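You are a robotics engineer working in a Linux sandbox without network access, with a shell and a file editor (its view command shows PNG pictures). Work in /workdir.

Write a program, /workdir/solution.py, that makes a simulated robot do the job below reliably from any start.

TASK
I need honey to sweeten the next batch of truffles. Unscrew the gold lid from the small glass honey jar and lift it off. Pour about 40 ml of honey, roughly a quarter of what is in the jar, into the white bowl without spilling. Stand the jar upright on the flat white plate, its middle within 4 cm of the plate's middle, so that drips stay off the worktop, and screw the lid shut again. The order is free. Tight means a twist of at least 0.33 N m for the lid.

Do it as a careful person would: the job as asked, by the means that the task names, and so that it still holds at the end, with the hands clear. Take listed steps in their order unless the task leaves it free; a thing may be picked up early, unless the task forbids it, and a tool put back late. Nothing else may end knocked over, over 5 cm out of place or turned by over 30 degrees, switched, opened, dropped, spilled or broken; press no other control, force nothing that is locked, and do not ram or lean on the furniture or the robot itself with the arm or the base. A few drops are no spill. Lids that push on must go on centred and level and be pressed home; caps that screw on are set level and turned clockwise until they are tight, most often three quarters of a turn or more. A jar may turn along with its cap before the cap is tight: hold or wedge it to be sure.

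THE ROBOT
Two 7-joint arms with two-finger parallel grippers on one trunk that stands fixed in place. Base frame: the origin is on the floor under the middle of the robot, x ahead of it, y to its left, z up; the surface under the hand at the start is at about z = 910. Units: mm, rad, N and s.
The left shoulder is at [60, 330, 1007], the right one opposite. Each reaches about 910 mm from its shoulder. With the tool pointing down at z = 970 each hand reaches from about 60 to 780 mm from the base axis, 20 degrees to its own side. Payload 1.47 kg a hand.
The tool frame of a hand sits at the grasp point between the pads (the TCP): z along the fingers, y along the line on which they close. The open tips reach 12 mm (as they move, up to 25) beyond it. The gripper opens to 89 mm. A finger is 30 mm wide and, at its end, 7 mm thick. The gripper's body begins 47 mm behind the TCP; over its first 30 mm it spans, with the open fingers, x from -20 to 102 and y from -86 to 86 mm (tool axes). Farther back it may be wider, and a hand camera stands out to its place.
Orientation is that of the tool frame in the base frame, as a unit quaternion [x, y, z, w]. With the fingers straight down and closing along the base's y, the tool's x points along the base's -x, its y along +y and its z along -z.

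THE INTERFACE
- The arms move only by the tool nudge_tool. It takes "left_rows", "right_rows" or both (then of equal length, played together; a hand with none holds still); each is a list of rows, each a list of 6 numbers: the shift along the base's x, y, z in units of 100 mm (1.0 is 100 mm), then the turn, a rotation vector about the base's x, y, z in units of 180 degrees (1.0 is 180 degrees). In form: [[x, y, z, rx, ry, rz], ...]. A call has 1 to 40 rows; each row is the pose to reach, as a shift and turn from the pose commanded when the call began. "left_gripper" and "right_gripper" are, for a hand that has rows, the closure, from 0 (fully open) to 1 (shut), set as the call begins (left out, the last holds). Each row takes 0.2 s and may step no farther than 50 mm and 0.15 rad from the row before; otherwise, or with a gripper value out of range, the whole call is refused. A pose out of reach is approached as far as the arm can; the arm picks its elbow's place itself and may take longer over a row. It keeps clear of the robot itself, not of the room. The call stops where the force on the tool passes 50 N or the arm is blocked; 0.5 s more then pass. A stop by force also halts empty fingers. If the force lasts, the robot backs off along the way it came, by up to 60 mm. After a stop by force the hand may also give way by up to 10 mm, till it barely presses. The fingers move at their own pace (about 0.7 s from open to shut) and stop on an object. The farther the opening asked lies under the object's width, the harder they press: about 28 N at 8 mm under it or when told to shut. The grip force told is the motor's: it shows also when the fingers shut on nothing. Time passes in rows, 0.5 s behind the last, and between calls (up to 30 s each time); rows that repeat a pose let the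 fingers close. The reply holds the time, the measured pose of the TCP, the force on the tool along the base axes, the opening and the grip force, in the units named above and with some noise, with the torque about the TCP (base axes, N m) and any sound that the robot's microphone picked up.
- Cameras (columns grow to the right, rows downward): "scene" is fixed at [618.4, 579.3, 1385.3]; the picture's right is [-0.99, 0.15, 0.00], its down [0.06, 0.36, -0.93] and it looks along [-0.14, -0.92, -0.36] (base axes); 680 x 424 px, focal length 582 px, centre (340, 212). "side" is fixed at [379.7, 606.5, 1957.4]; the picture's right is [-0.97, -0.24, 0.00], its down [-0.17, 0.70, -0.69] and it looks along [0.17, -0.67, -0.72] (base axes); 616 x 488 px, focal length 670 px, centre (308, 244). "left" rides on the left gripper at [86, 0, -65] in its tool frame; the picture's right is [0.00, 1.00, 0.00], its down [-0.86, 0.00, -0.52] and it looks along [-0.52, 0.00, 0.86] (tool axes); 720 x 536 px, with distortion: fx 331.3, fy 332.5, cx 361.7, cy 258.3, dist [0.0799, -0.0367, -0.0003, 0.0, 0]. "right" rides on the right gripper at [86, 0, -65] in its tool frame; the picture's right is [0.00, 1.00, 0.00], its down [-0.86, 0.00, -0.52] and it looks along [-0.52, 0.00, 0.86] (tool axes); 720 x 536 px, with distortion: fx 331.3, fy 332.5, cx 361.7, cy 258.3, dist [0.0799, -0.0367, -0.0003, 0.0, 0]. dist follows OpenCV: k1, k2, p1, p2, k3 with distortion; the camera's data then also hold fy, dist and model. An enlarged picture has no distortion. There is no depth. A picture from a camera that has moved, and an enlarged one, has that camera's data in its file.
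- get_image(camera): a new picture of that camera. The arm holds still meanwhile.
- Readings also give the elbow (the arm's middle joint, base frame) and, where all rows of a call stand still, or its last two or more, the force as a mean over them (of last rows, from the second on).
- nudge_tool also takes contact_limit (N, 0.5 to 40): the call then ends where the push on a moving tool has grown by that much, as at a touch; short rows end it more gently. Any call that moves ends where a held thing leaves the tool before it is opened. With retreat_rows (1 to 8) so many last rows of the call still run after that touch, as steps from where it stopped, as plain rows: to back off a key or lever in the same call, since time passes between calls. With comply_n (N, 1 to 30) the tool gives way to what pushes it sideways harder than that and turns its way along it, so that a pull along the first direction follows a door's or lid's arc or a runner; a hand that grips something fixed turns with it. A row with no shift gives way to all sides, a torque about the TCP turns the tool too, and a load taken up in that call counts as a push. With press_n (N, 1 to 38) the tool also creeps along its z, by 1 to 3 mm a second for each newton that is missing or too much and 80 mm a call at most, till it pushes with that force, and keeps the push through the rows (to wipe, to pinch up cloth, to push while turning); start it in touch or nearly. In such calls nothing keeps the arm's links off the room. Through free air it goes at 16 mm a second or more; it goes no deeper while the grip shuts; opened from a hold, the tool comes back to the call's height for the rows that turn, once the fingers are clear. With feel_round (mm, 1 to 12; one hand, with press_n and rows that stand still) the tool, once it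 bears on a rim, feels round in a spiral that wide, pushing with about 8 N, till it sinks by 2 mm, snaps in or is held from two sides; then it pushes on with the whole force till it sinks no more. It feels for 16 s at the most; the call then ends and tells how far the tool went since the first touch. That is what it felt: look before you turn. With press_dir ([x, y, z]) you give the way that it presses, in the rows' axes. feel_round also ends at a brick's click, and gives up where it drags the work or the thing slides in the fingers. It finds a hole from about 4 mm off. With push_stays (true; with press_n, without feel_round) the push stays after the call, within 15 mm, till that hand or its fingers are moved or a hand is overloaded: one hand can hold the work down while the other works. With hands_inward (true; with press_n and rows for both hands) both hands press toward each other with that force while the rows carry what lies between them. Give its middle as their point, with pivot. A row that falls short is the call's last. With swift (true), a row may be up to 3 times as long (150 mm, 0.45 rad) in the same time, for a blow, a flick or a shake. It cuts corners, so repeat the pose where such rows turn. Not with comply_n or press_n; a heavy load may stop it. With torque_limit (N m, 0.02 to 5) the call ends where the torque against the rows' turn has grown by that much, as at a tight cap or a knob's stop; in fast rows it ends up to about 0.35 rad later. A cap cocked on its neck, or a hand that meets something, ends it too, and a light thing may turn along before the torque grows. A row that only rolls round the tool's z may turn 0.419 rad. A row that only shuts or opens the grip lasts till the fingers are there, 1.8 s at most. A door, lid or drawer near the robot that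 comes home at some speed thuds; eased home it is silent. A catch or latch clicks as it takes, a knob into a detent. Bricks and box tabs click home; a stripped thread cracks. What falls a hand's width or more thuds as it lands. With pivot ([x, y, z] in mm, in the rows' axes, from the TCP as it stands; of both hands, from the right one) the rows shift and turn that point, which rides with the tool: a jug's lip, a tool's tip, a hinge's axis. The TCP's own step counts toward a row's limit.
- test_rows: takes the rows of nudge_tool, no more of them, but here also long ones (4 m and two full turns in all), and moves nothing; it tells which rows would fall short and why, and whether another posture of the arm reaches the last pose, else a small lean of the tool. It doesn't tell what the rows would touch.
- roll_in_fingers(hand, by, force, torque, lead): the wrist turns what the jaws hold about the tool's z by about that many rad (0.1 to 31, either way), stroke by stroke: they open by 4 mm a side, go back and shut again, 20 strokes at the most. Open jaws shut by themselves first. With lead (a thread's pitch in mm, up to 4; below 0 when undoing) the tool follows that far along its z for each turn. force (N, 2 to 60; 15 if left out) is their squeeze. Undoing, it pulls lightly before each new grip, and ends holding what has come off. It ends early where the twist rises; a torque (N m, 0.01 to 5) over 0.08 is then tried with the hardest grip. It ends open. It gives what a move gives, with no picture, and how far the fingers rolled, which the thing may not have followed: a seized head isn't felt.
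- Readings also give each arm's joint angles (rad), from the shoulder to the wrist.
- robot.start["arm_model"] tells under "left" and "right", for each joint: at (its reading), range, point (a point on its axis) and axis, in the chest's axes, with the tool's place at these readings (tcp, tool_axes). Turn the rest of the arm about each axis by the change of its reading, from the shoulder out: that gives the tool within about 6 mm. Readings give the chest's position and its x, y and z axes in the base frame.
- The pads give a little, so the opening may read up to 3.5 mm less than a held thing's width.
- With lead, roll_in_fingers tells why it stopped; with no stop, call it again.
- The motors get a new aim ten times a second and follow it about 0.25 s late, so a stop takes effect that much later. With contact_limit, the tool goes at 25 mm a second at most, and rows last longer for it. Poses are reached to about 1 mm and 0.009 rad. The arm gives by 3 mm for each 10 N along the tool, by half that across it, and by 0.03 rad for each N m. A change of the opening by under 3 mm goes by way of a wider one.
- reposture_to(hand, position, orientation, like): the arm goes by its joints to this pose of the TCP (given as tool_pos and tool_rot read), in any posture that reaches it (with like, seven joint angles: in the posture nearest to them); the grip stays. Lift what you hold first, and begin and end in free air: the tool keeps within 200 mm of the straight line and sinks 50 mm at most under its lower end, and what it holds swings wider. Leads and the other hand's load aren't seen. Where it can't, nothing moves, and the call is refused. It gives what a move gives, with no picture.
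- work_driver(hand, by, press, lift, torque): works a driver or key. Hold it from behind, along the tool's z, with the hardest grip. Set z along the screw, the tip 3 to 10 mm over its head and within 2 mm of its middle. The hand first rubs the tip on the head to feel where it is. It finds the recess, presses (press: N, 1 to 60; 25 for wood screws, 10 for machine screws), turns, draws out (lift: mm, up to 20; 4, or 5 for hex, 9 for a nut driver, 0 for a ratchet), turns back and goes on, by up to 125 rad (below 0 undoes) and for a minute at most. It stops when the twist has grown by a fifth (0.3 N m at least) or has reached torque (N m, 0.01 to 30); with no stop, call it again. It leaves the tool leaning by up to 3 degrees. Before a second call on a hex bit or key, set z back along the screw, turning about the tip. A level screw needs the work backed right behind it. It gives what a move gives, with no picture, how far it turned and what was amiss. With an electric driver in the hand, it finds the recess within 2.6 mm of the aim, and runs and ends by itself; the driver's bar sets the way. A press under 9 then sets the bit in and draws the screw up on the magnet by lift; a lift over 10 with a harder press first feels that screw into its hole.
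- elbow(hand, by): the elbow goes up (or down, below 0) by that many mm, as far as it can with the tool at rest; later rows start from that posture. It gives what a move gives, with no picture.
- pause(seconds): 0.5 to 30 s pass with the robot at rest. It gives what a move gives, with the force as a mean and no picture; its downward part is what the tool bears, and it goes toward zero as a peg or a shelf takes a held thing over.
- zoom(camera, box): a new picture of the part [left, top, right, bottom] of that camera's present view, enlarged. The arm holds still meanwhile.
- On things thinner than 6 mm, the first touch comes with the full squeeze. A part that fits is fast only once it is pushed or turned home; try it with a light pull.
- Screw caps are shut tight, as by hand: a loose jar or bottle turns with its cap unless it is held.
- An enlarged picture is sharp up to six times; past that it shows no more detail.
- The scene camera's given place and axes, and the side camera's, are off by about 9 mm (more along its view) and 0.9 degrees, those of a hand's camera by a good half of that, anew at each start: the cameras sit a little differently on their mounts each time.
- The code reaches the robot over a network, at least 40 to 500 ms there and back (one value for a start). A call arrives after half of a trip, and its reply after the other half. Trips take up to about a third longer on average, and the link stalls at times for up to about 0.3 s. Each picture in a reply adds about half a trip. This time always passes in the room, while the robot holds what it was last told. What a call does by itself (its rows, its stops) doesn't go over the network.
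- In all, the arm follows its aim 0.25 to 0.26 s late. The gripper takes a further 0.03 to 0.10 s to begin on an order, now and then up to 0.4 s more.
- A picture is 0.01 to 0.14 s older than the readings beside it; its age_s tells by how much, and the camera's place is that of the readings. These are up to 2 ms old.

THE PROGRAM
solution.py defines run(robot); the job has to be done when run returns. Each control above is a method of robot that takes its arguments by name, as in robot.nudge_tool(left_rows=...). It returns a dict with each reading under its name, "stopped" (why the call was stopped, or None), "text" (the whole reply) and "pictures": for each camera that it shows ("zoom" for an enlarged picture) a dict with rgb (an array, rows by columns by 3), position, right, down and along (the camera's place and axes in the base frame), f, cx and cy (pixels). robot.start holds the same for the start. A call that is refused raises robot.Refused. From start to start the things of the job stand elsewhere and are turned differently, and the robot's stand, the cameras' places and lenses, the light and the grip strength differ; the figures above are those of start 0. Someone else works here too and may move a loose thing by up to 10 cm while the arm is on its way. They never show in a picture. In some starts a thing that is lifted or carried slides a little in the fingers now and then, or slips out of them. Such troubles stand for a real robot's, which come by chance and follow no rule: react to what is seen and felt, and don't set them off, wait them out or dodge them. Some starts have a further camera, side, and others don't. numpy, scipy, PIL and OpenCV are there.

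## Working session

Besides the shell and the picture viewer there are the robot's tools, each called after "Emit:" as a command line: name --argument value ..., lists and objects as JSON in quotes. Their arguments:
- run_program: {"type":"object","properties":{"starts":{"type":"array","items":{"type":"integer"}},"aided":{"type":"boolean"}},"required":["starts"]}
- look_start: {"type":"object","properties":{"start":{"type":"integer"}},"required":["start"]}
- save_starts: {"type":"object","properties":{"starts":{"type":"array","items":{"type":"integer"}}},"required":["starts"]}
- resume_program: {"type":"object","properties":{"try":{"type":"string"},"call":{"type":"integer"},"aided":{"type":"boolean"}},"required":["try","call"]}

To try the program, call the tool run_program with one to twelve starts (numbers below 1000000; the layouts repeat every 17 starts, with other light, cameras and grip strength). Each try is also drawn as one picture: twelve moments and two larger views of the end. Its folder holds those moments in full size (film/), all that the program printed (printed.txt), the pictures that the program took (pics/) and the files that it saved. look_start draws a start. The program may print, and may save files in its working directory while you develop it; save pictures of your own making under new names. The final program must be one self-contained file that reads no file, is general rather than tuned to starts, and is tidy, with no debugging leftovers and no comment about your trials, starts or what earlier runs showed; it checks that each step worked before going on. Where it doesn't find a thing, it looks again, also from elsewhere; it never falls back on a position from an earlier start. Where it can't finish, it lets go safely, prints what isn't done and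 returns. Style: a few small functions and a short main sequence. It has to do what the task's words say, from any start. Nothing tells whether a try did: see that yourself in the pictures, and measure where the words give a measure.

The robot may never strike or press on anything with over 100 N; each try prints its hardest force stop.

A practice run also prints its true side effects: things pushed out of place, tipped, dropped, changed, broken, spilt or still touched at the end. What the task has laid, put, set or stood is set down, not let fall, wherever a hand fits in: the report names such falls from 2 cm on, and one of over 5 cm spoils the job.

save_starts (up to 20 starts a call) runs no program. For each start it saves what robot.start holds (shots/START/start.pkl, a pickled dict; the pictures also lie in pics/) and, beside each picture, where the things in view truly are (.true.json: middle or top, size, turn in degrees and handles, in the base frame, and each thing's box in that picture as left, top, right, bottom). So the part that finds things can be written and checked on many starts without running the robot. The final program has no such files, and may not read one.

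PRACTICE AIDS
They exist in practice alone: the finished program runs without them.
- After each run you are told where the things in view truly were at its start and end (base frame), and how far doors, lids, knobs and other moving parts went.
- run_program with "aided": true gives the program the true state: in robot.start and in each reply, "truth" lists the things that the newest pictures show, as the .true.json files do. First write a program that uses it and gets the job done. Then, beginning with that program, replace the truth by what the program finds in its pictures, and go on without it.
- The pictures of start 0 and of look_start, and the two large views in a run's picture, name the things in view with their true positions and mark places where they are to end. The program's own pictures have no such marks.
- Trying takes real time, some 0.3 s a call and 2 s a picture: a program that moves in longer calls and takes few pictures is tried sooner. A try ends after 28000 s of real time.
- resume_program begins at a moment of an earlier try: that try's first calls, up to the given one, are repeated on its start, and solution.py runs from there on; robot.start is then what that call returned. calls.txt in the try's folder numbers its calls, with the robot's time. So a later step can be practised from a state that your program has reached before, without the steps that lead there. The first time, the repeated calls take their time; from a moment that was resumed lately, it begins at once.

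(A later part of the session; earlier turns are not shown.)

Emit:
run_program --starts '[41,42,43,44,45,46,47,48,49,50,52,54]' --aided true

```text
start 41: the program ran to its end; ended at 314 s after 115 calls; force stops 0; side effects: none; picture: runs/026_start41/film.png
truly, at the start (base frame, mm): honey jar middle [335.0, -434.0, 958.0], turned -105.0 degrees; cereal bowl middle [626.0, -335.0, 944.0], turned -116.0 degrees; side plate top [440.0, -592.0, 916.0], turned -90.0 degrees; lid middle [335.0, -434.0, 1002.0], turned -105.0 degrees; side plate middle [440.0, -592.0, 920.0], turned -90.0 degrees; spark button middle [385.0, 199.0, 920.0], slid to -0.0 (shut 0.0, open 3.0); small burner cap middle [515.0, 194.0, 938.0], turned -90.0 degrees; front right hob knob middle [387.0, 263.0, 927.0], turned to 0.0 degrees (shut 0.0, open 160.0)
truly, at the end (base frame, mm): honey jar middle [442.0, -593.0, 964.0], turned -110.0 degrees; cereal bowl middle [626.0, -335.0, 944.0], turned -116.0 degrees; side plate top [440.0, -592.0, 916.0], turned -90.0 degrees; small burner cap middle [515.0, 194.0, 938.0], turned -90.0 degrees; pan support middle [615.0, 202.0, 934.0], turned -90.0 degrees; lid middle [442.0, -593.0, 1009.0], turned -56.0 degrees; orange middle [680.0, 318.0, 1007.0], turned 30.0 degrees; large burner cap middle [715.0, 194.0, 938.0], turned -90.0 degrees; orange middle [638.0, 377.0, 1004.0], turned -44.0 degrees; back right hob knob middle [387.0, 319.0, 927.0], turned to 0.0 degrees (shut 0.0, open 160.0); green apple middle [691.0, 396.0, 1050.0], turned -65.0 degrees; butternut squash middle [787.0, 349.0, 1067.0], turned -26.0 degrees; orange middle [747.0, 343.0, 996.0], turned 51.0 degrees; back left hob knob middle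 [387.0, 375.0, 927.0], turned to 0.0 degrees (shut 0.0, open 160.0); green apple middle [707.0, 395.0, 991.0], turned -94.0 degrees; side plate middle [440.0, -592.0, 920.0], turned -90.0 degrees
truly, parts that move: spark button slides from 0 (shut) to 3 (open) mm: -0 at the start, -0 to -0 on the way, -0 at the end; front right hob knob turns from 0 (shut) to 160 (open) degrees: 0 at the start, 0 to 0 on the way, 0 at the end; back right hob knob turns from 0 (shut) to 160 (open) degrees: 0 at the start, 0 to 0 on the way, 0 at the end; back left hob knob turns from 0 (shut) to 160 (open) degrees: 0 at the start, 0 to 0 on the way, 0 at the end

start 42: the program ran to its end; ended at 362 s after 141 calls; force stops 0; side effects: none; picture: runs/026_start42/film.png
truly, at the start (base frame, mm): honey jar middle [678.0, -222.0, 958.0], turned 48.0 degrees; cereal bowl middle [669.0, -22.0, 944.0], turned 89.0 degrees; side plate top [444.0, -423.0, 916.0], turned -81.0 degrees; small burner cap middle [565.0, 294.0, 938.0], turned -90.0 degrees; lid middle [678.0, -222.0, 1002.0], turned 48.0 degrees; spark button middle [435.0, 299.0, 920.0], slid to -0.0 (shut 0.0, open 3.0); pan support middle [665.0, 302.0, 934.0], turned -90.0 degrees; front right hob knob middle [437.0, 363.0, 927.0], turned to 0.0 degrees (shut 0.0, open 160.0); side plate middle [444.0, -423.0, 920.0], turned -81.0 degrees; large burner cap middle [765.0, 294.0, 938.0], turned -90.0 degrees; food processor dial middle [98.0, -529.0, 981.0], turned to 0.0 degrees (shut 0.0, open 60.0)
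truly, at the end (base frame, mm): honey jar middle [445.0, -423.0, 964.0], turned 24.0 degrees; cereal bowl middle [669.0, -22.0, 944.0], turned 89.0 degrees; side plate top [444.0, -423.0, 916.0], turned -81.0 degrees; lid middle [445.0, -423.0, 1009.0], turned 83.0 degrees; pan support middle [665.0, 302.0, 934.0], turned -90.0 degrees; side plate middle [444.0, -423.0, 920.0], turned -81.0 degrees; food processor dial middle [98.0, -529.0, 981.0], turned to 0.0 degrees (shut 0.0, open 60.0); drive spindle middle [98.0, -694.0, 1077.0], turned to -0.0 degrees (shut 0.0, open 360.0)
truly, parts that move: spark button slides from 0 (shut) to 3 (open) mm: -0 at the start, -0 to -0 on the way, -0 at the end; front right hob knob turns from 0 (shut) to 160 (open) degrees: 0 at the start, 0 to 0 on the way, 0 at the end; food processor dial turns from 0 (shut) to 60 (open) degrees: 0 at the start, 0 to 0 on the way, 0 at the end; drive spindle turns from 0 (shut) to 360 (open) degrees: -0 at the start, -0 to -0 on the way, -0 at the end
[72] retry pour: about 7 ml are missing

start 43: the program ran to its end; ended at 316 s after 109 calls; force stops 0; side effects: none; picture: runs/026_start43/film.png
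truly, at the start (base frame, mm): honey jar middle [703.0, -160.0, 958.0], turned -143.0 degrees; cereal bowl middle [524.0, -163.0, 944.0], turned 175.0 degrees; side plate top [495.0, -429.0, 916.0], turned 30.0 degrees; food processor dial middle [148.0, -529.0, 981.0], turned to 0.0 degrees (shut 0.0, open 60.0); side plate middle [495.0, -429.0, 920.0], turned 30.0 degrees; spark button middle [485.0, 299.0, 920.0], slid to -0.0 (shut 0.0, open 3.0)
truly, at the end (base frame, mm): honey jar middle [495.0, -428.0, 964.0], turned -178.0 degrees; cereal bowl middle [524.0, -163.0, 944.0], turned 175.0 degrees; side plate top [495.0, -429.0, 916.0], turned 30.0 degrees; lid middle [495.0, -428.0, 1009.0], turned -129.0 degrees; pan support middle [715.0, 302.0, 934.0], turned -90.0 degrees; side plate middle [495.0, -429.0, 920.0], turned 30.0 degrees; food processor dial middle [148.0, -529.0, 981.0], turned to 0.0 degrees (shut 0.0, open 60.0); drive spindle middle [148.0, -694.0, 1077.0], turned to -0.0 degrees (shut 0.0, open 360.0)
truly, parts that move: food processor dial turns from 0 (shut) to 60 (open) degrees: 0 at the start, 0 to 0 on the way, 0 at the end; spark button slides from 0 (shut) to 3 (open) mm: -0 at the start, -0 to -0 on the way, -0 at the end; front right hob knob turns from 0 (shut) to 160 (open) degrees: 0 at the start, 0 to 0 on the way, 0 at the end; back right hob knob turns from 0 (shut) to 160 (open) degrees: 0 at the start, 0 to 0 on the way, 0 at the end; back left hob knob turns from 0 (shut) to 160 (open) degrees: 0 at the start, 0 to 0 on the way, 0 at the end; oven timer dial turns from 0 (shut) to 270 (open) degrees: 0 at the start, 0 to 0 on the way, 0 at the end; drive spindle turns from 0 (shut) to 360 (open) degrees: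 -0 at the start, -0 to -0 on the way, -0 at the end

start 44: the program ran to its end; ended at 298 s after 114 calls; force stops 0; side effects: none; picture: runs/026_start44/film.png
truly, at the start (base frame, mm): honey jar middle [622.0, -242.0, 958.0], turned 108.0 degrees; cereal bowl middle [480.0, -29.0, 944.0], turned -163.0 degrees; side plate top [588.0, -415.0, 916.0], turned -86.0 degrees; food processor dial middle [148.0, -529.0, 981.0], turned to 0.0 degrees (shut 0.0, open 60.0); lid middle [622.0, -242.0, 1002.0], turned 108.0 degrees; spark button middle [485.0, 299.0, 920.0], slid to -0.0 (shut 0.0, open 3.0); drive spindle middle [148.0, -694.0, 1077.0], turned to -0.0 degrees (shut 0.0, open 360.0)
truly, at the end (base frame, mm): honey jar middle [593.0, -415.0, 964.0], turned 77.0 degrees; cereal bowl middle [480.0, -29.0, 944.0], turned -163.0 degrees; side plate top [588.0, -415.0, 916.0], turned -86.0 degrees; lid middle [593.0, -415.0, 1009.0], turned 136.0 degrees; small burner cap middle [615.0, 294.0, 938.0], turned -90.0 degrees; spark button middle [485.0, 299.0, 920.0], slid to -0.0 (shut 0.0, open 3.0); front right hob knob middle [487.0, 363.0, 927.0], turned to 0.0 degrees (shut 0.0, open 160.0); pan support middle [715.0, 302.0, 934.0], turned -90.0 degrees; side plate middle [588.0, -415.0, 920.0], turned -86.0 degrees; large burner cap middle [815.0, 294.0, 938.0], turned -90.0 degrees; food processor dial middle [148.0, -529.0, 981.0], turned to 0.0 degrees (shut 0.0, open 60.0)
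truly, parts that move: food processor dial turns from 0 (shut) to 60 (open) degrees: 0 at the start, 0 to 0 on the way, 0 at the end; spark button slides from 0 (shut) to 3 (open) mm: -0 at the start, -0 to -0 on the way, -0 at the end; drive spindle turns from 0 (shut) to 360 (open) degrees: -0 at the start, -0 to -0 on the way, -0 at the end; front right hob knob turns from 0 (shut) to 160 (open) degrees: 0 at the start, 0 to 0 on the way, 0 at the end; back right hob knob turns from 0 (shut) to 160 (open) degrees: 0 at the start, 0 to 0 on the way, 0 at the end; back left hob knob turns from 0 (shut) to 160 (open) degrees: 0 at the start, 0 to 0 on the way, 0 at the end; oven timer dial turns from 0 (shut) to 270 (open) degrees: 0 at the start, 0 to 0 on the way, 0 at the end

start 45: the program ran to its end; ended at 314 s after 114 calls; force stops 0; side effects: none; picture: runs/026_start45/film.png
truly, at the start (base frame, mm): honey jar middle [730.0, -232.0, 958.0], turned 160.0 degrees; cereal bowl middle [594.0, -33.0, 944.0], turned 16.0 degrees; side plate top [540.0, -483.0, 916.0], turned -90.0 degrees; food processor dial middle [148.0, -529.0, 981.0], turned to 0.0 degrees (shut 0.0, open 60.0); side plate middle [540.0, -483.0, 920.0], turned -90.0 degrees; spark button middle [485.0, 299.0, 920.0], slid to -0.0 (shut 0.0, open 3.0); small burner cap middle [615.0, 294.0, 938.0], turned -90.0 degrees; lid middle [730.0, -232.0, 1002.0], turned 160.0 degrees; drive spindle middle [148.0, -694.0, 1077.0], turned to -0.0 degrees (shut 0.0, open 360.0)
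truly, at the end (base frame, mm): honey jar middle [545.0, -481.0, 964.0], turned 139.0 degrees; cereal bowl middle [594.0, -33.0, 944.0], turned 16.0 degrees; side plate top [540.0, -483.0, 916.0], turned -90.0 degrees; lid middle [545.0, -481.0, 1009.0], turned -165.0 degrees; pan support middle [715.0, 302.0, 934.0], turned -90.0 degrees; side plate middle [540.0, -483.0, 920.0], turned -90.0 degrees; food processor dial middle [148.0, -529.0, 981.0], turned to 0.0 degrees (shut 0.0, open 60.0); drive spindle middle [148.0, -694.0, 1077.0], turned to -0.0 degrees (shut 0.0, open 360.0)
truly, parts that move: food processor dial turns from 0 (shut) to 60 (open) degrees: 0 at the start, 0 to 0 on the way, 0 at the end; spark button slides from 0 (shut) to 3 (open) mm: -0 at the start, -0 to -0 on the way, -0 at the end; drive spindle turns from 0 (shut) to 360 (open) degrees: -0 at the start, -0 to -0 on the way, -0 at the end; front right hob knob turns from 0 (shut) to 160 (open) degrees: 0 at the start, 0 to 0 on the way, 0 at the end; back right hob knob turns from 0 (shut) to 160 (open) degrees: 0 at the start, 0 to 0 on the way, 0 at the end; back left hob knob turns from 0 (shut) to 160 (open) degrees: 0 at the start, 0 to 0 on the way, 0 at the end; oven timer dial turns from 0 (shut) to 270 (open) degrees: 0 at the start, 0 to 0 on the way, 0 at the end; hazelnut jar clip turns from 0 (shut) to 100 (open) degrees: 0 at the start, 0 to 0 on the way, 0 at the end

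start 46: the program ran to its end; ended at 177 s after 89 calls; force stops 0; side effects: none; picture: runs/026_start46/film.png
truly, at the start (base frame, mm): honey jar middle [447.0, -173.0, 958.0], turned 10.0 degrees; cereal bowl middle [754.0, -77.0, 944.0], turned -14.0 degrees; side plate top [469.0, -379.0, 916.0], turned -81.0 degrees; lid middle [447.0, -173.0, 1002.0], turned 10.0 degrees; side plate middle [469.0, -379.0, 920.0], turned -81.0 degrees; food processor dial middle [98.0, -529.0, 981.0], turned to 0.0 degrees (shut 0.0, open 60.0); spark button middle [435.0, 299.0, 920.0], slid to -0.0 (shut 0.0, open 3.0)
truly, at the end (base frame, mm): honey jar middle [473.0, -382.0, 964.0], turned -24.0 degrees; cereal bowl middle [754.0, -77.0, 944.0], turned -14.0 degrees; side plate top [469.0, -379.0, 916.0], turned -81.0 degrees; lid middle [473.0, -382.0, 1009.0], turned 53.0 degrees; small burner cap middle [565.0, 294.0, 938.0], turned -90.0 degrees; spark button middle [435.0, 299.0, 920.0], slid to -0.0 (shut 0.0, open 3.0); pan support middle [665.0, 302.0, 934.0], turned -90.0 degrees; front right hob knob middle [437.0, 363.0, 927.0], turned to 0.0 degrees (shut 0.0, open 160.0); side plate middle [469.0, -379.0, 920.0], turned -81.0 degrees; large burner cap middle [765.0, 294.0, 938.0], turned -90.0 degrees; orange middle [730.0, 418.0, 1007.0], turned 30.0 degrees; butternut squash middle [837.0, 449.0, 1067.0], turned -26.0 degrees; orange middle [797.0, 443.0, 996.0], turned 51.0 degrees; food processor dial middle [98.0, -529.0, 981.0], turned to 0.0 degrees (shut 0.0, open 60.0); glass fruit bowl middle [760.0, 488.0, 985.0], turned -90.0 degrees; oven timer dial middle [356.0, 345.0, 781.0], turned to 0.0 degrees (shut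 0.0, open 270.0)
truly, parts that move: food processor dial turns from 0 (shut) to 60 (open) degrees: 0 at the start, 0 to 0 on the way, 0 at the end; spark button slides from 0 (shut) to 3 (open) mm: -0 at the start, -0 to -0 on the way, -0 at the end; front right hob knob turns from 0 (shut) to 160 (open) degrees: 0 at the start, 0 to 0 on the way, 0 at the end; back right hob knob turns from 0 (shut) to 160 (open) degrees: 0 at the start, 0 to 0 on the way, 0 at the end; back left hob knob turns from 0 (shut) to 160 (open) degrees: 0 at the start, 0 to 0 on the way, 0 at the end; oven timer dial turns from 0 (shut) to 270 (open) degrees: 0 at the start, 0 to 0 on the way, 0 at the end
[40] retry pour: the search was stopped: stopped in row 13 (right hand): the arm was blocked; the commanded pose is now the measured one
[42] retry pour: the search was stopped: stopped in row 3 (right hand): the arm was blocked (hand on something outside); the commanded pose is now the measured one
[44] retry pour: the search was stopped: stopped in row 2 (right hand): the arm was blocked; the commanded pose is now the measured one
[46] retry pour: the search was stopped: stopped in row 2 (right hand): the arm was blocked; the commanded pose is now the measured one
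[48] retry pour: the search was stopped: stopped in row 2 (right hand): the arm was blocked (hand on something outside); the commanded pose is now the measured one
Not done: pour the honey (the search was stopped: stopped in row 2 (right hand): the arm was blocked (hand on something outside); the commanded pose is now the measured one)

start 47: the program ran to its end; ended at 294 s after 114 calls; force stops 0; side effects: none; picture: runs/026_start47/film.png
truly, at the start (base frame, mm): honey jar middle [647.0, -144.0, 958.0], turned 28.0 degrees; cereal bowl middle [486.0, 33.0, 944.0], turned 118.0 degrees; side plate top [536.0, -353.0, 916.0], turned -119.0 degrees; side plate middle [536.0, -353.0, 920.0], turned -119.0 degrees; spark button middle [435.0, 299.0, 920.0], slid to -0.0 (shut 0.0, open 3.0); food processor dial middle [98.0, -529.0, 981.0], turned to 0.0 degrees (shut 0.0, open 60.0); lid middle [647.0, -144.0, 1002.0], turned 28.0 degrees; front right hob knob middle [437.0, 363.0, 927.0], turned to 0.0 degrees (shut 0.0, open 160.0); small burner cap middle [565.0, 294.0, 938.0], turned -90.0 degrees
truly, at the end (base frame, mm): honey jar middle [540.0, -354.0, 964.0], turned 11.0 degrees; cereal bowl middle [486.0, 33.0, 944.0], turned 118.0 degrees; side plate top [536.0, -353.0, 916.0], turned -119.0 degrees; lid middle [540.0, -354.0, 1009.0], turned 69.0 degrees; pan support middle [665.0, 302.0, 934.0], turned -90.0 degrees; side plate middle [536.0, -353.0, 920.0], turned -119.0 degrees; wire masher middle [875.0, -378.0, 1328.0], turned -90.0 degrees
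truly, parts that move: spark button slides from 0 (shut) to 3 (open) mm: -0 at the start, -0 to -0 on the way, -0 at the end; food processor dial turns from 0 (shut) to 60 (open) degrees: 0 at the start, 0 to 0 on the way, 0 at the end; front right hob knob turns from 0 (shut) to 160 (open) degrees: 0 at the start, 0 to 0 on the way, 0 at the end; back right hob knob turns from 0 (shut) to 160 (open) degrees: 0 at the start, 0 to 0 on the way, 0 at the end; back left hob knob turns from 0 (shut) to 160 (open) degrees: 0 at the start, 0 to 0 on the way, 0 at the end

start 48: the program ran to its end; ended at 279 s after 111 calls; force stops 0; side effects: none; picture: runs/026_start48/film.png
truly, at the start (base frame, mm): honey jar middle [443.0, -270.0, 958.0], turned 35.0 degrees; cereal bowl middle [578.0, -52.0, 944.0], turned -15.0 degrees; side plate top [540.0, -458.0, 916.0], turned -90.0 degrees; lid middle [443.0, -270.0, 1002.0], turned 35.0 degrees; food processor dial middle [148.0, -529.0, 981.0], turned to 0.0 degrees (shut 0.0, open 60.0)
truly, at the end (base frame, mm): honey jar middle [546.0, -438.0, 964.0], turned 2.0 degrees; cereal bowl middle [578.0, -52.0, 944.0], turned -15.0 degrees; side plate top [540.0, -458.0, 916.0], turned -90.0 degrees; lid middle [546.0, -438.0, 1009.0], turned 66.0 degrees; small burner cap middle [615.0, 294.0, 938.0], turned -90.0 degrees; front right hob knob middle [487.0, 363.0, 927.0], turned to 0.0 degrees (shut 0.0, open 160.0); pan support middle [715.0, 302.0, 934.0], turned -90.0 degrees; side plate middle [540.0, -458.0, 920.0], turned -90.0 degrees; back right hob knob middle [487.0, 419.0, 927.0], turned to 0.0 degrees (shut 0.0, open 160.0); large burner cap middle [815.0, 294.0, 938.0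], turned -90.0 degrees; back left hob knob middle [487.0, 475.0, 927.0], turned to 0.0 degrees (shut 0.0, open 160.0); orange middle [780.0, 418.0, 1007.0], turned 30.0 degrees; food processor dial middle [148.0, -529.0, 981.0], turned to 0.0 degrees (shut 0.0, open 60.0); orange middle [738.0, 477.0, 1004.0], turned -44.0 degrees; drive spindle middle [148.0, -694.0, 1077.0], turned to -0.0 degrees (shut 0.0, open 360.0); oven timer dial middle [406.0, 345.0, 781.0], turned to 0.0 degrees (shut 0.0, open 270.0)
truly, parts that move: food processor dial turns from 0 (shut) to 60 (open) degrees: 0 at the start, 0 to 0 on the way, 0 at the end; spark button slides from 0 (shut) to 3 (open) mm: -0 at the start, -0 to -0 on the way, -0 at the end; front right hob knob turns from 0 (shut) to 160 (open) degrees: 0 at the start, 0 to 0 on the way, 0 at the end; back right hob knob turns from 0 (shut) to 160 (open) degrees: 0 at the start, 0 to 0 on the way, 0 at the end; back left hob knob turns from 0 (shut) to 160 (open) degrees: 0 at the start, 0 to 0 on the way, 0 at the end; oven timer dial turns from 0 (shut) to 270 (open) degrees: 0 at the start, 0 to 0 on the way, 0 at the end; front left hob knob turns from 0 (shut) to 160 (open) degrees: 0 at the start, 0 to 0 on the way, 0 at the end; drive spindle turns from 0 (shut) to 360 (open) degrees: -0 at the start, -0 to -0 on the way, -0 at the end

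start 49: the program ran to its end; ended at 290 s after 108 calls; force stops 0; side effects: none; picture: runs/026_start49/film.png
truly, at the start (base frame, mm): honey jar middle [725.0, -85.0, 958.0], turned 54.0 degrees; cereal bowl middle [477.0, -50.0, 944.0], turned 132.0 degrees; side plate top [583.0, -388.0, 916.0], turned 11.0 degrees; lid middle [725.0, -85.0, 1002.0], turned 54.0 degrees; spark button middle [485.0, 299.0, 920.0], slid to -0.0 (shut 0.0, open 3.0); food processor dial middle [148.0, -529.0, 981.0], turned to 0.0 degrees (shut 0.0, open 60.0); small burner cap middle [615.0, 294.0, 938.0], turned -90.0 degrees; side plate middle [583.0, -388.0, 920.0], turned 11.0 degrees; front right hob knob middle [487.0, 363.0, 927.0], turned to 0.0 degrees (shut 0.0, open 160.0)
truly, at the end (base frame, mm): honey jar middle [588.0, -388.0, 964.0], turned 22.0 degrees; cereal bowl middle [477.0, -50.0, 944.0], turned 132.0 degrees; side plate top [583.0, -388.0, 916.0], turned 11.0 degrees; lid middle [588.0, -388.0, 1009.0], turned 91.0 degrees; small burner cap middle [615.0, 294.0, 938.0], turned -90.0 degrees; spark button middle [485.0, 299.0, 920.0], slid to -0.0 (shut 0.0, open 3.0); front right hob knob middle [487.0, 363.0, 927.0], turned to 0.0 degrees (shut 0.0, open 160.0); pan support middle [715.0, 302.0, 934.0], turned -90.0 degrees; side plate middle [583.0, -388.0, 920.0], turned 11.0 degrees; back right hob knob middle [487.0, 419.0, 927.0], turned to 0.0 degrees (shut 0.0, open 160.0); large burner cap middle [815.0, 294.0, 938.0], turned -90.0 degrees; back left hob knob middle [487.0, 475.0, 927.0], turned to 0.0 degrees (shut 0.0, open 160.0); orange middle [780.0, 418.0, 1007.0], turned 30.0 degrees; orange middle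 [738.0, 477.0, 1004.0], turned -44.0 degrees; food processor dial middle [148.0, -529.0, 981.0], turned to 0.0 degrees (shut 0.0, open 60.0); oven timer dial middle [406.0, 345.0, 781.0], turned to 0.0 degrees (shut 0.0, open 270.0)
truly, parts that move: spark button slides from 0 (shut) to 3 (open) mm: -0 at the start, -0 to -0 on the way, -0 at the end; food processor dial turns from 0 (shut) to 60 (open) degrees: 0 at the start, 0 to 0 on the way, 0 at the end; front right hob knob turns from 0 (shut) to 160 (open) degrees: 0 at the start, 0 to 0 on the way, 0 at the end; back right hob knob turns from 0 (shut) to 160 (open) degrees: 0 at the start, 0 to 0 on the way, 0 at the end; back left hob knob turns from 0 (shut) to 160 (open) degrees: 0 at the start, 0 to 0 on the way, 0 at the end; oven timer dial turns from 0 (shut) to 270 (open) degrees: 0 at the start, 0 to 0 on the way, 0 at the end; front left hob knob turns from 0 (shut) to 160 (open) degrees: 0 at the start, 0 to 0 on the way, 0 at the end

start 50: the program ran to its end; ended at 303 s after 115 calls; force stops 0; side effects: none; picture: runs/026_start50/film.png
truly, at the start (base frame, mm): honey jar middle [690.0, -237.0, 958.0], turned -60.0 degrees; cereal bowl middle [682.0, -45.0, 944.0], turned 160.0 degrees; side plate top [445.0, -353.0, 916.0], turned 81.0 degrees; side plate middle [445.0, -353.0, 920.0], turned 81.0 degrees; food processor dial middle [98.0, -529.0, 981.0], turned to 0.0 degrees (shut 0.0, open 60.0); spark button middle [435.0, 299.0, 920.0], slid to -0.0 (shut 0.0, open 3.0)
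truly, at the end (base frame, mm): honey jar middle [448.0, -355.0, 964.0], turned -79.0 degrees; cereal bowl middle [682.0, -45.0, 944.0], turned 160.0 degrees; side plate top [445.0, -353.0, 916.0], turned 81.0 degrees; lid middle [448.0, -355.0, 1009.0], turned -11.0 degrees; small burner cap middle [565.0, 294.0, 938.0], turned -90.0 degrees; spark button middle [435.0, 299.0, 920.0], slid to -0.0 (shut 0.0, open 3.0); pan support middle [665.0, 302.0, 934.0], turned -90.0 degrees; front right hob knob middle [437.0, 363.0, 927.0], turned to 0.0 degrees (shut 0.0, open 160.0); side plate middle [445.0, -353.0, 920.0], turned 81.0 degrees; large burner cap middle [765.0, 294.0, 938.0], turned -90.0 degrees; back right hob knob middle [437.0, 419.0, 927.0], turned to 0.0 degrees (shut 0.0, open 160.0); orange middle [730.0, 418.0, 1007.0], turned 30.0 degrees; orange middle [688.0, 477.0, 1004.0], turned -44.0 degrees; back left hob knob middle [437.0, 475.0, 927.0], turned to 0.0 degrees (shut 0.0, open 160.0); green apple middle [741.0, 496.0, 1050.0], turned -65.0 degrees; butternut squash middle [837.0, 449.0, 1067.0], turned -26.0 degrees
truly, parts that move: food processor dial turns from 0 (shut) to 60 (open) degrees: 0 at the start, 0 to 0 on the way, 0 at the end; spark button slides from 0 (shut) to 3 (open) mm: -0 at the start, -0 to -0 on the way, -0 at the end; front right hob knob turns from 0 (shut) to 160 (open) degrees: 0 at the start, 0 to 0 on the way, 0 at the end; back right hob knob turns from 0 (shut) to 160 (open) degrees: 0 at the start, 0 to 0 on the way, 0 at the end; back left hob knob turns from 0 (shut) to 160 (open) degrees: 0 at the start, 0 to 0 on the way, 0 at the end

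start 52: the program ran to its end; ended at 271 s after 110 calls; force stops 0; side effects: none; picture: runs/026_start52/film.png
truly, at the start (base frame, mm): honey jar middle [466.0, -222.0, 958.0], turned 89.0 degrees; cereal bowl middle [694.0, -143.0, 944.0], turned -170.0 degrees; side plate top [576.0, -410.0, 916.0], turned -165.0 degrees; lid middle [466.0, -222.0, 1002.0], turned 89.0 degrees; food processor dial middle [148.0, -529.0, 981.0], turned to 0.0 degrees (shut 0.0, open 60.0); spark button middle [485.0, 299.0, 920.0], slid to -0.0 (shut 0.0, open 3.0); small burner cap middle [615.0, 294.0, 938.0], turned -90.0 degrees; front right hob knob middle [487.0, 363.0, 927.0], turned to 0.0 degrees (shut 0.0, open 160.0); side plate middle [576.0, -410.0, 920.0], turned -165.0 degrees
truly, at the end (base frame, mm): honey jar middle [577.0, -411.0, 964.0], turned 64.0 degrees; cereal bowl middle [694.0, -143.0, 944.0], turned -170.0 degrees; side plate top [576.0, -410.0, 916.0], turned -165.0 degrees; lid middle [577.0, -411.0, 1009.0], turned 124.0 degrees; pan support middle [715.0, 302.0, 934.0], turned -90.0 degrees; side plate middle [576.0, -410.0, 920.0], turned -165.0 degrees; food processor dial middle [148.0, -529.0, 981.0], turned to 0.0 degrees (shut 0.0, open 60.0)
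truly, parts that move: food processor dial turns from 0 (shut) to 60 (open) degrees: 0 at the start, 0 to 0 on the way, 0 at the end; spark button slides from 0 (shut) to 3 (open) mm: -0 at the start, -0 to -0 on the way, -0 at the end; front right hob knob turns from 0 (shut) to 160 (open) degrees: 0 at the start, 0 to 0 on the way, 0 at the end; back right hob knob turns from 0 (shut) to 160 (open) degrees: 0 at the start, 0 to 0 on the way, 0 at the end; oven timer dial turns from 0 (shut) to 270 (open) degrees: 0 at the start, 0 to 0 on the way, 0 at the end

start 54: the program ran to its end; ended at 279 s after 109 calls; force stops 0; side effects: none; picture: runs/026_start54/film.png
truly, at the start (base frame, mm): honey jar middle [544.0, -209.0, 958.0], turned 44.0 degrees; cereal bowl middle [738.0, 45.0, 944.0], turned -6.0 degrees; side plate top [564.0, -429.0, 916.0], turned 6.0 degrees; lid middle [544.0, -209.0, 1002.0], turned 44.0 degrees; small burner cap middle [615.0, 294.0, 938.0], turned -90.0 degrees; spark button middle [485.0, 299.0, 920.0], slid to -0.0 (shut 0.0, open 3.0); pan support middle [715.0, 302.0, 934.0], turned -90.0 degrees; front right hob knob middle [487.0, 363.0, 927.0], turned to 0.0 degrees (shut 0.0, open 160.0)
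truly, at the end (base frame, mm): honey jar middle [565.0, -430.0, 964.0], turned 4.0 degrees; cereal bowl middle [738.0, 45.0, 944.0], turned -6.0 degrees; side plate top [564.0, -429.0, 916.0], turned 6.0 degrees; lid middle [565.0, -430.0, 1009.0], turned 62.0 degrees; small burner cap middle [615.0, 294.0, 938.0], turned -90.0 degrees; spark button middle [485.0, 299.0, 920.0], slid to -0.0 (shut 0.0, open 3.0); front right hob knob middle [487.0, 363.0, 927.0], turned to 0.0 degrees (shut 0.0, open 160.0); pan support middle [715.0, 302.0, 934.0], turned -90.0 degrees; side plate middle [564.0, -429.0, 920.0], turned 6.0 degrees; back right hob knob middle [487.0, 419.0, 927.0], turned to 0.0 degrees (shut 0.0, open 160.0); large burner cap middle [815.0, 294.0, 938.0], turned -90.0 degrees; back left hob knob middle [487.0, 475.0, 927.0], turned to 0.0 degrees (shut 0.0, open 160.0); orange middle [780.0, 418.0, 1007.0], turned 30.0 degrees; food processor dial middle [148.0, -529.0, 981.0], turned to 0.0 degrees (shut 0.0, open 60.0); orange middle [738.0, 477.0, 1004.0], turned -44.0 degrees; oven timer dial middle [406.0, 345.0, 781.0], turned to 0.0 degrees (shut 0.0, open 270.0)
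truly, parts that move: spark button slides from 0 (shut) to 3 (open) mm: -0 at the start, -0 to -0 on the way, -0 at the end; front right hob knob turns from 0 (shut) to 160 (open) degrees: 0 at the start, 0 to 0 on the way, 0 at the end; back right hob knob turns from 0 (shut) to 160 (open) degrees: 0 at the start, 0 to 0 on the way, 0 at the end; back left hob knob turns from 0 (shut) to 160 (open) degrees: 0 at the start, 0 to 0 on the way, 0 at the end; oven timer dial turns from 0 (shut) to 270 (open) degrees: 0 at the start, 0 to 0 on the way, 0 at the end; front left hob knob turns from 0 (shut) to 160 (open) degrees: 0 at the start, 0 to 0 on the way, 0 at the end; food processor dial turns from 0 (shut) to 60 (open) degrees: 0 at the start, 0 to 0 on the way, 0 at the end
```

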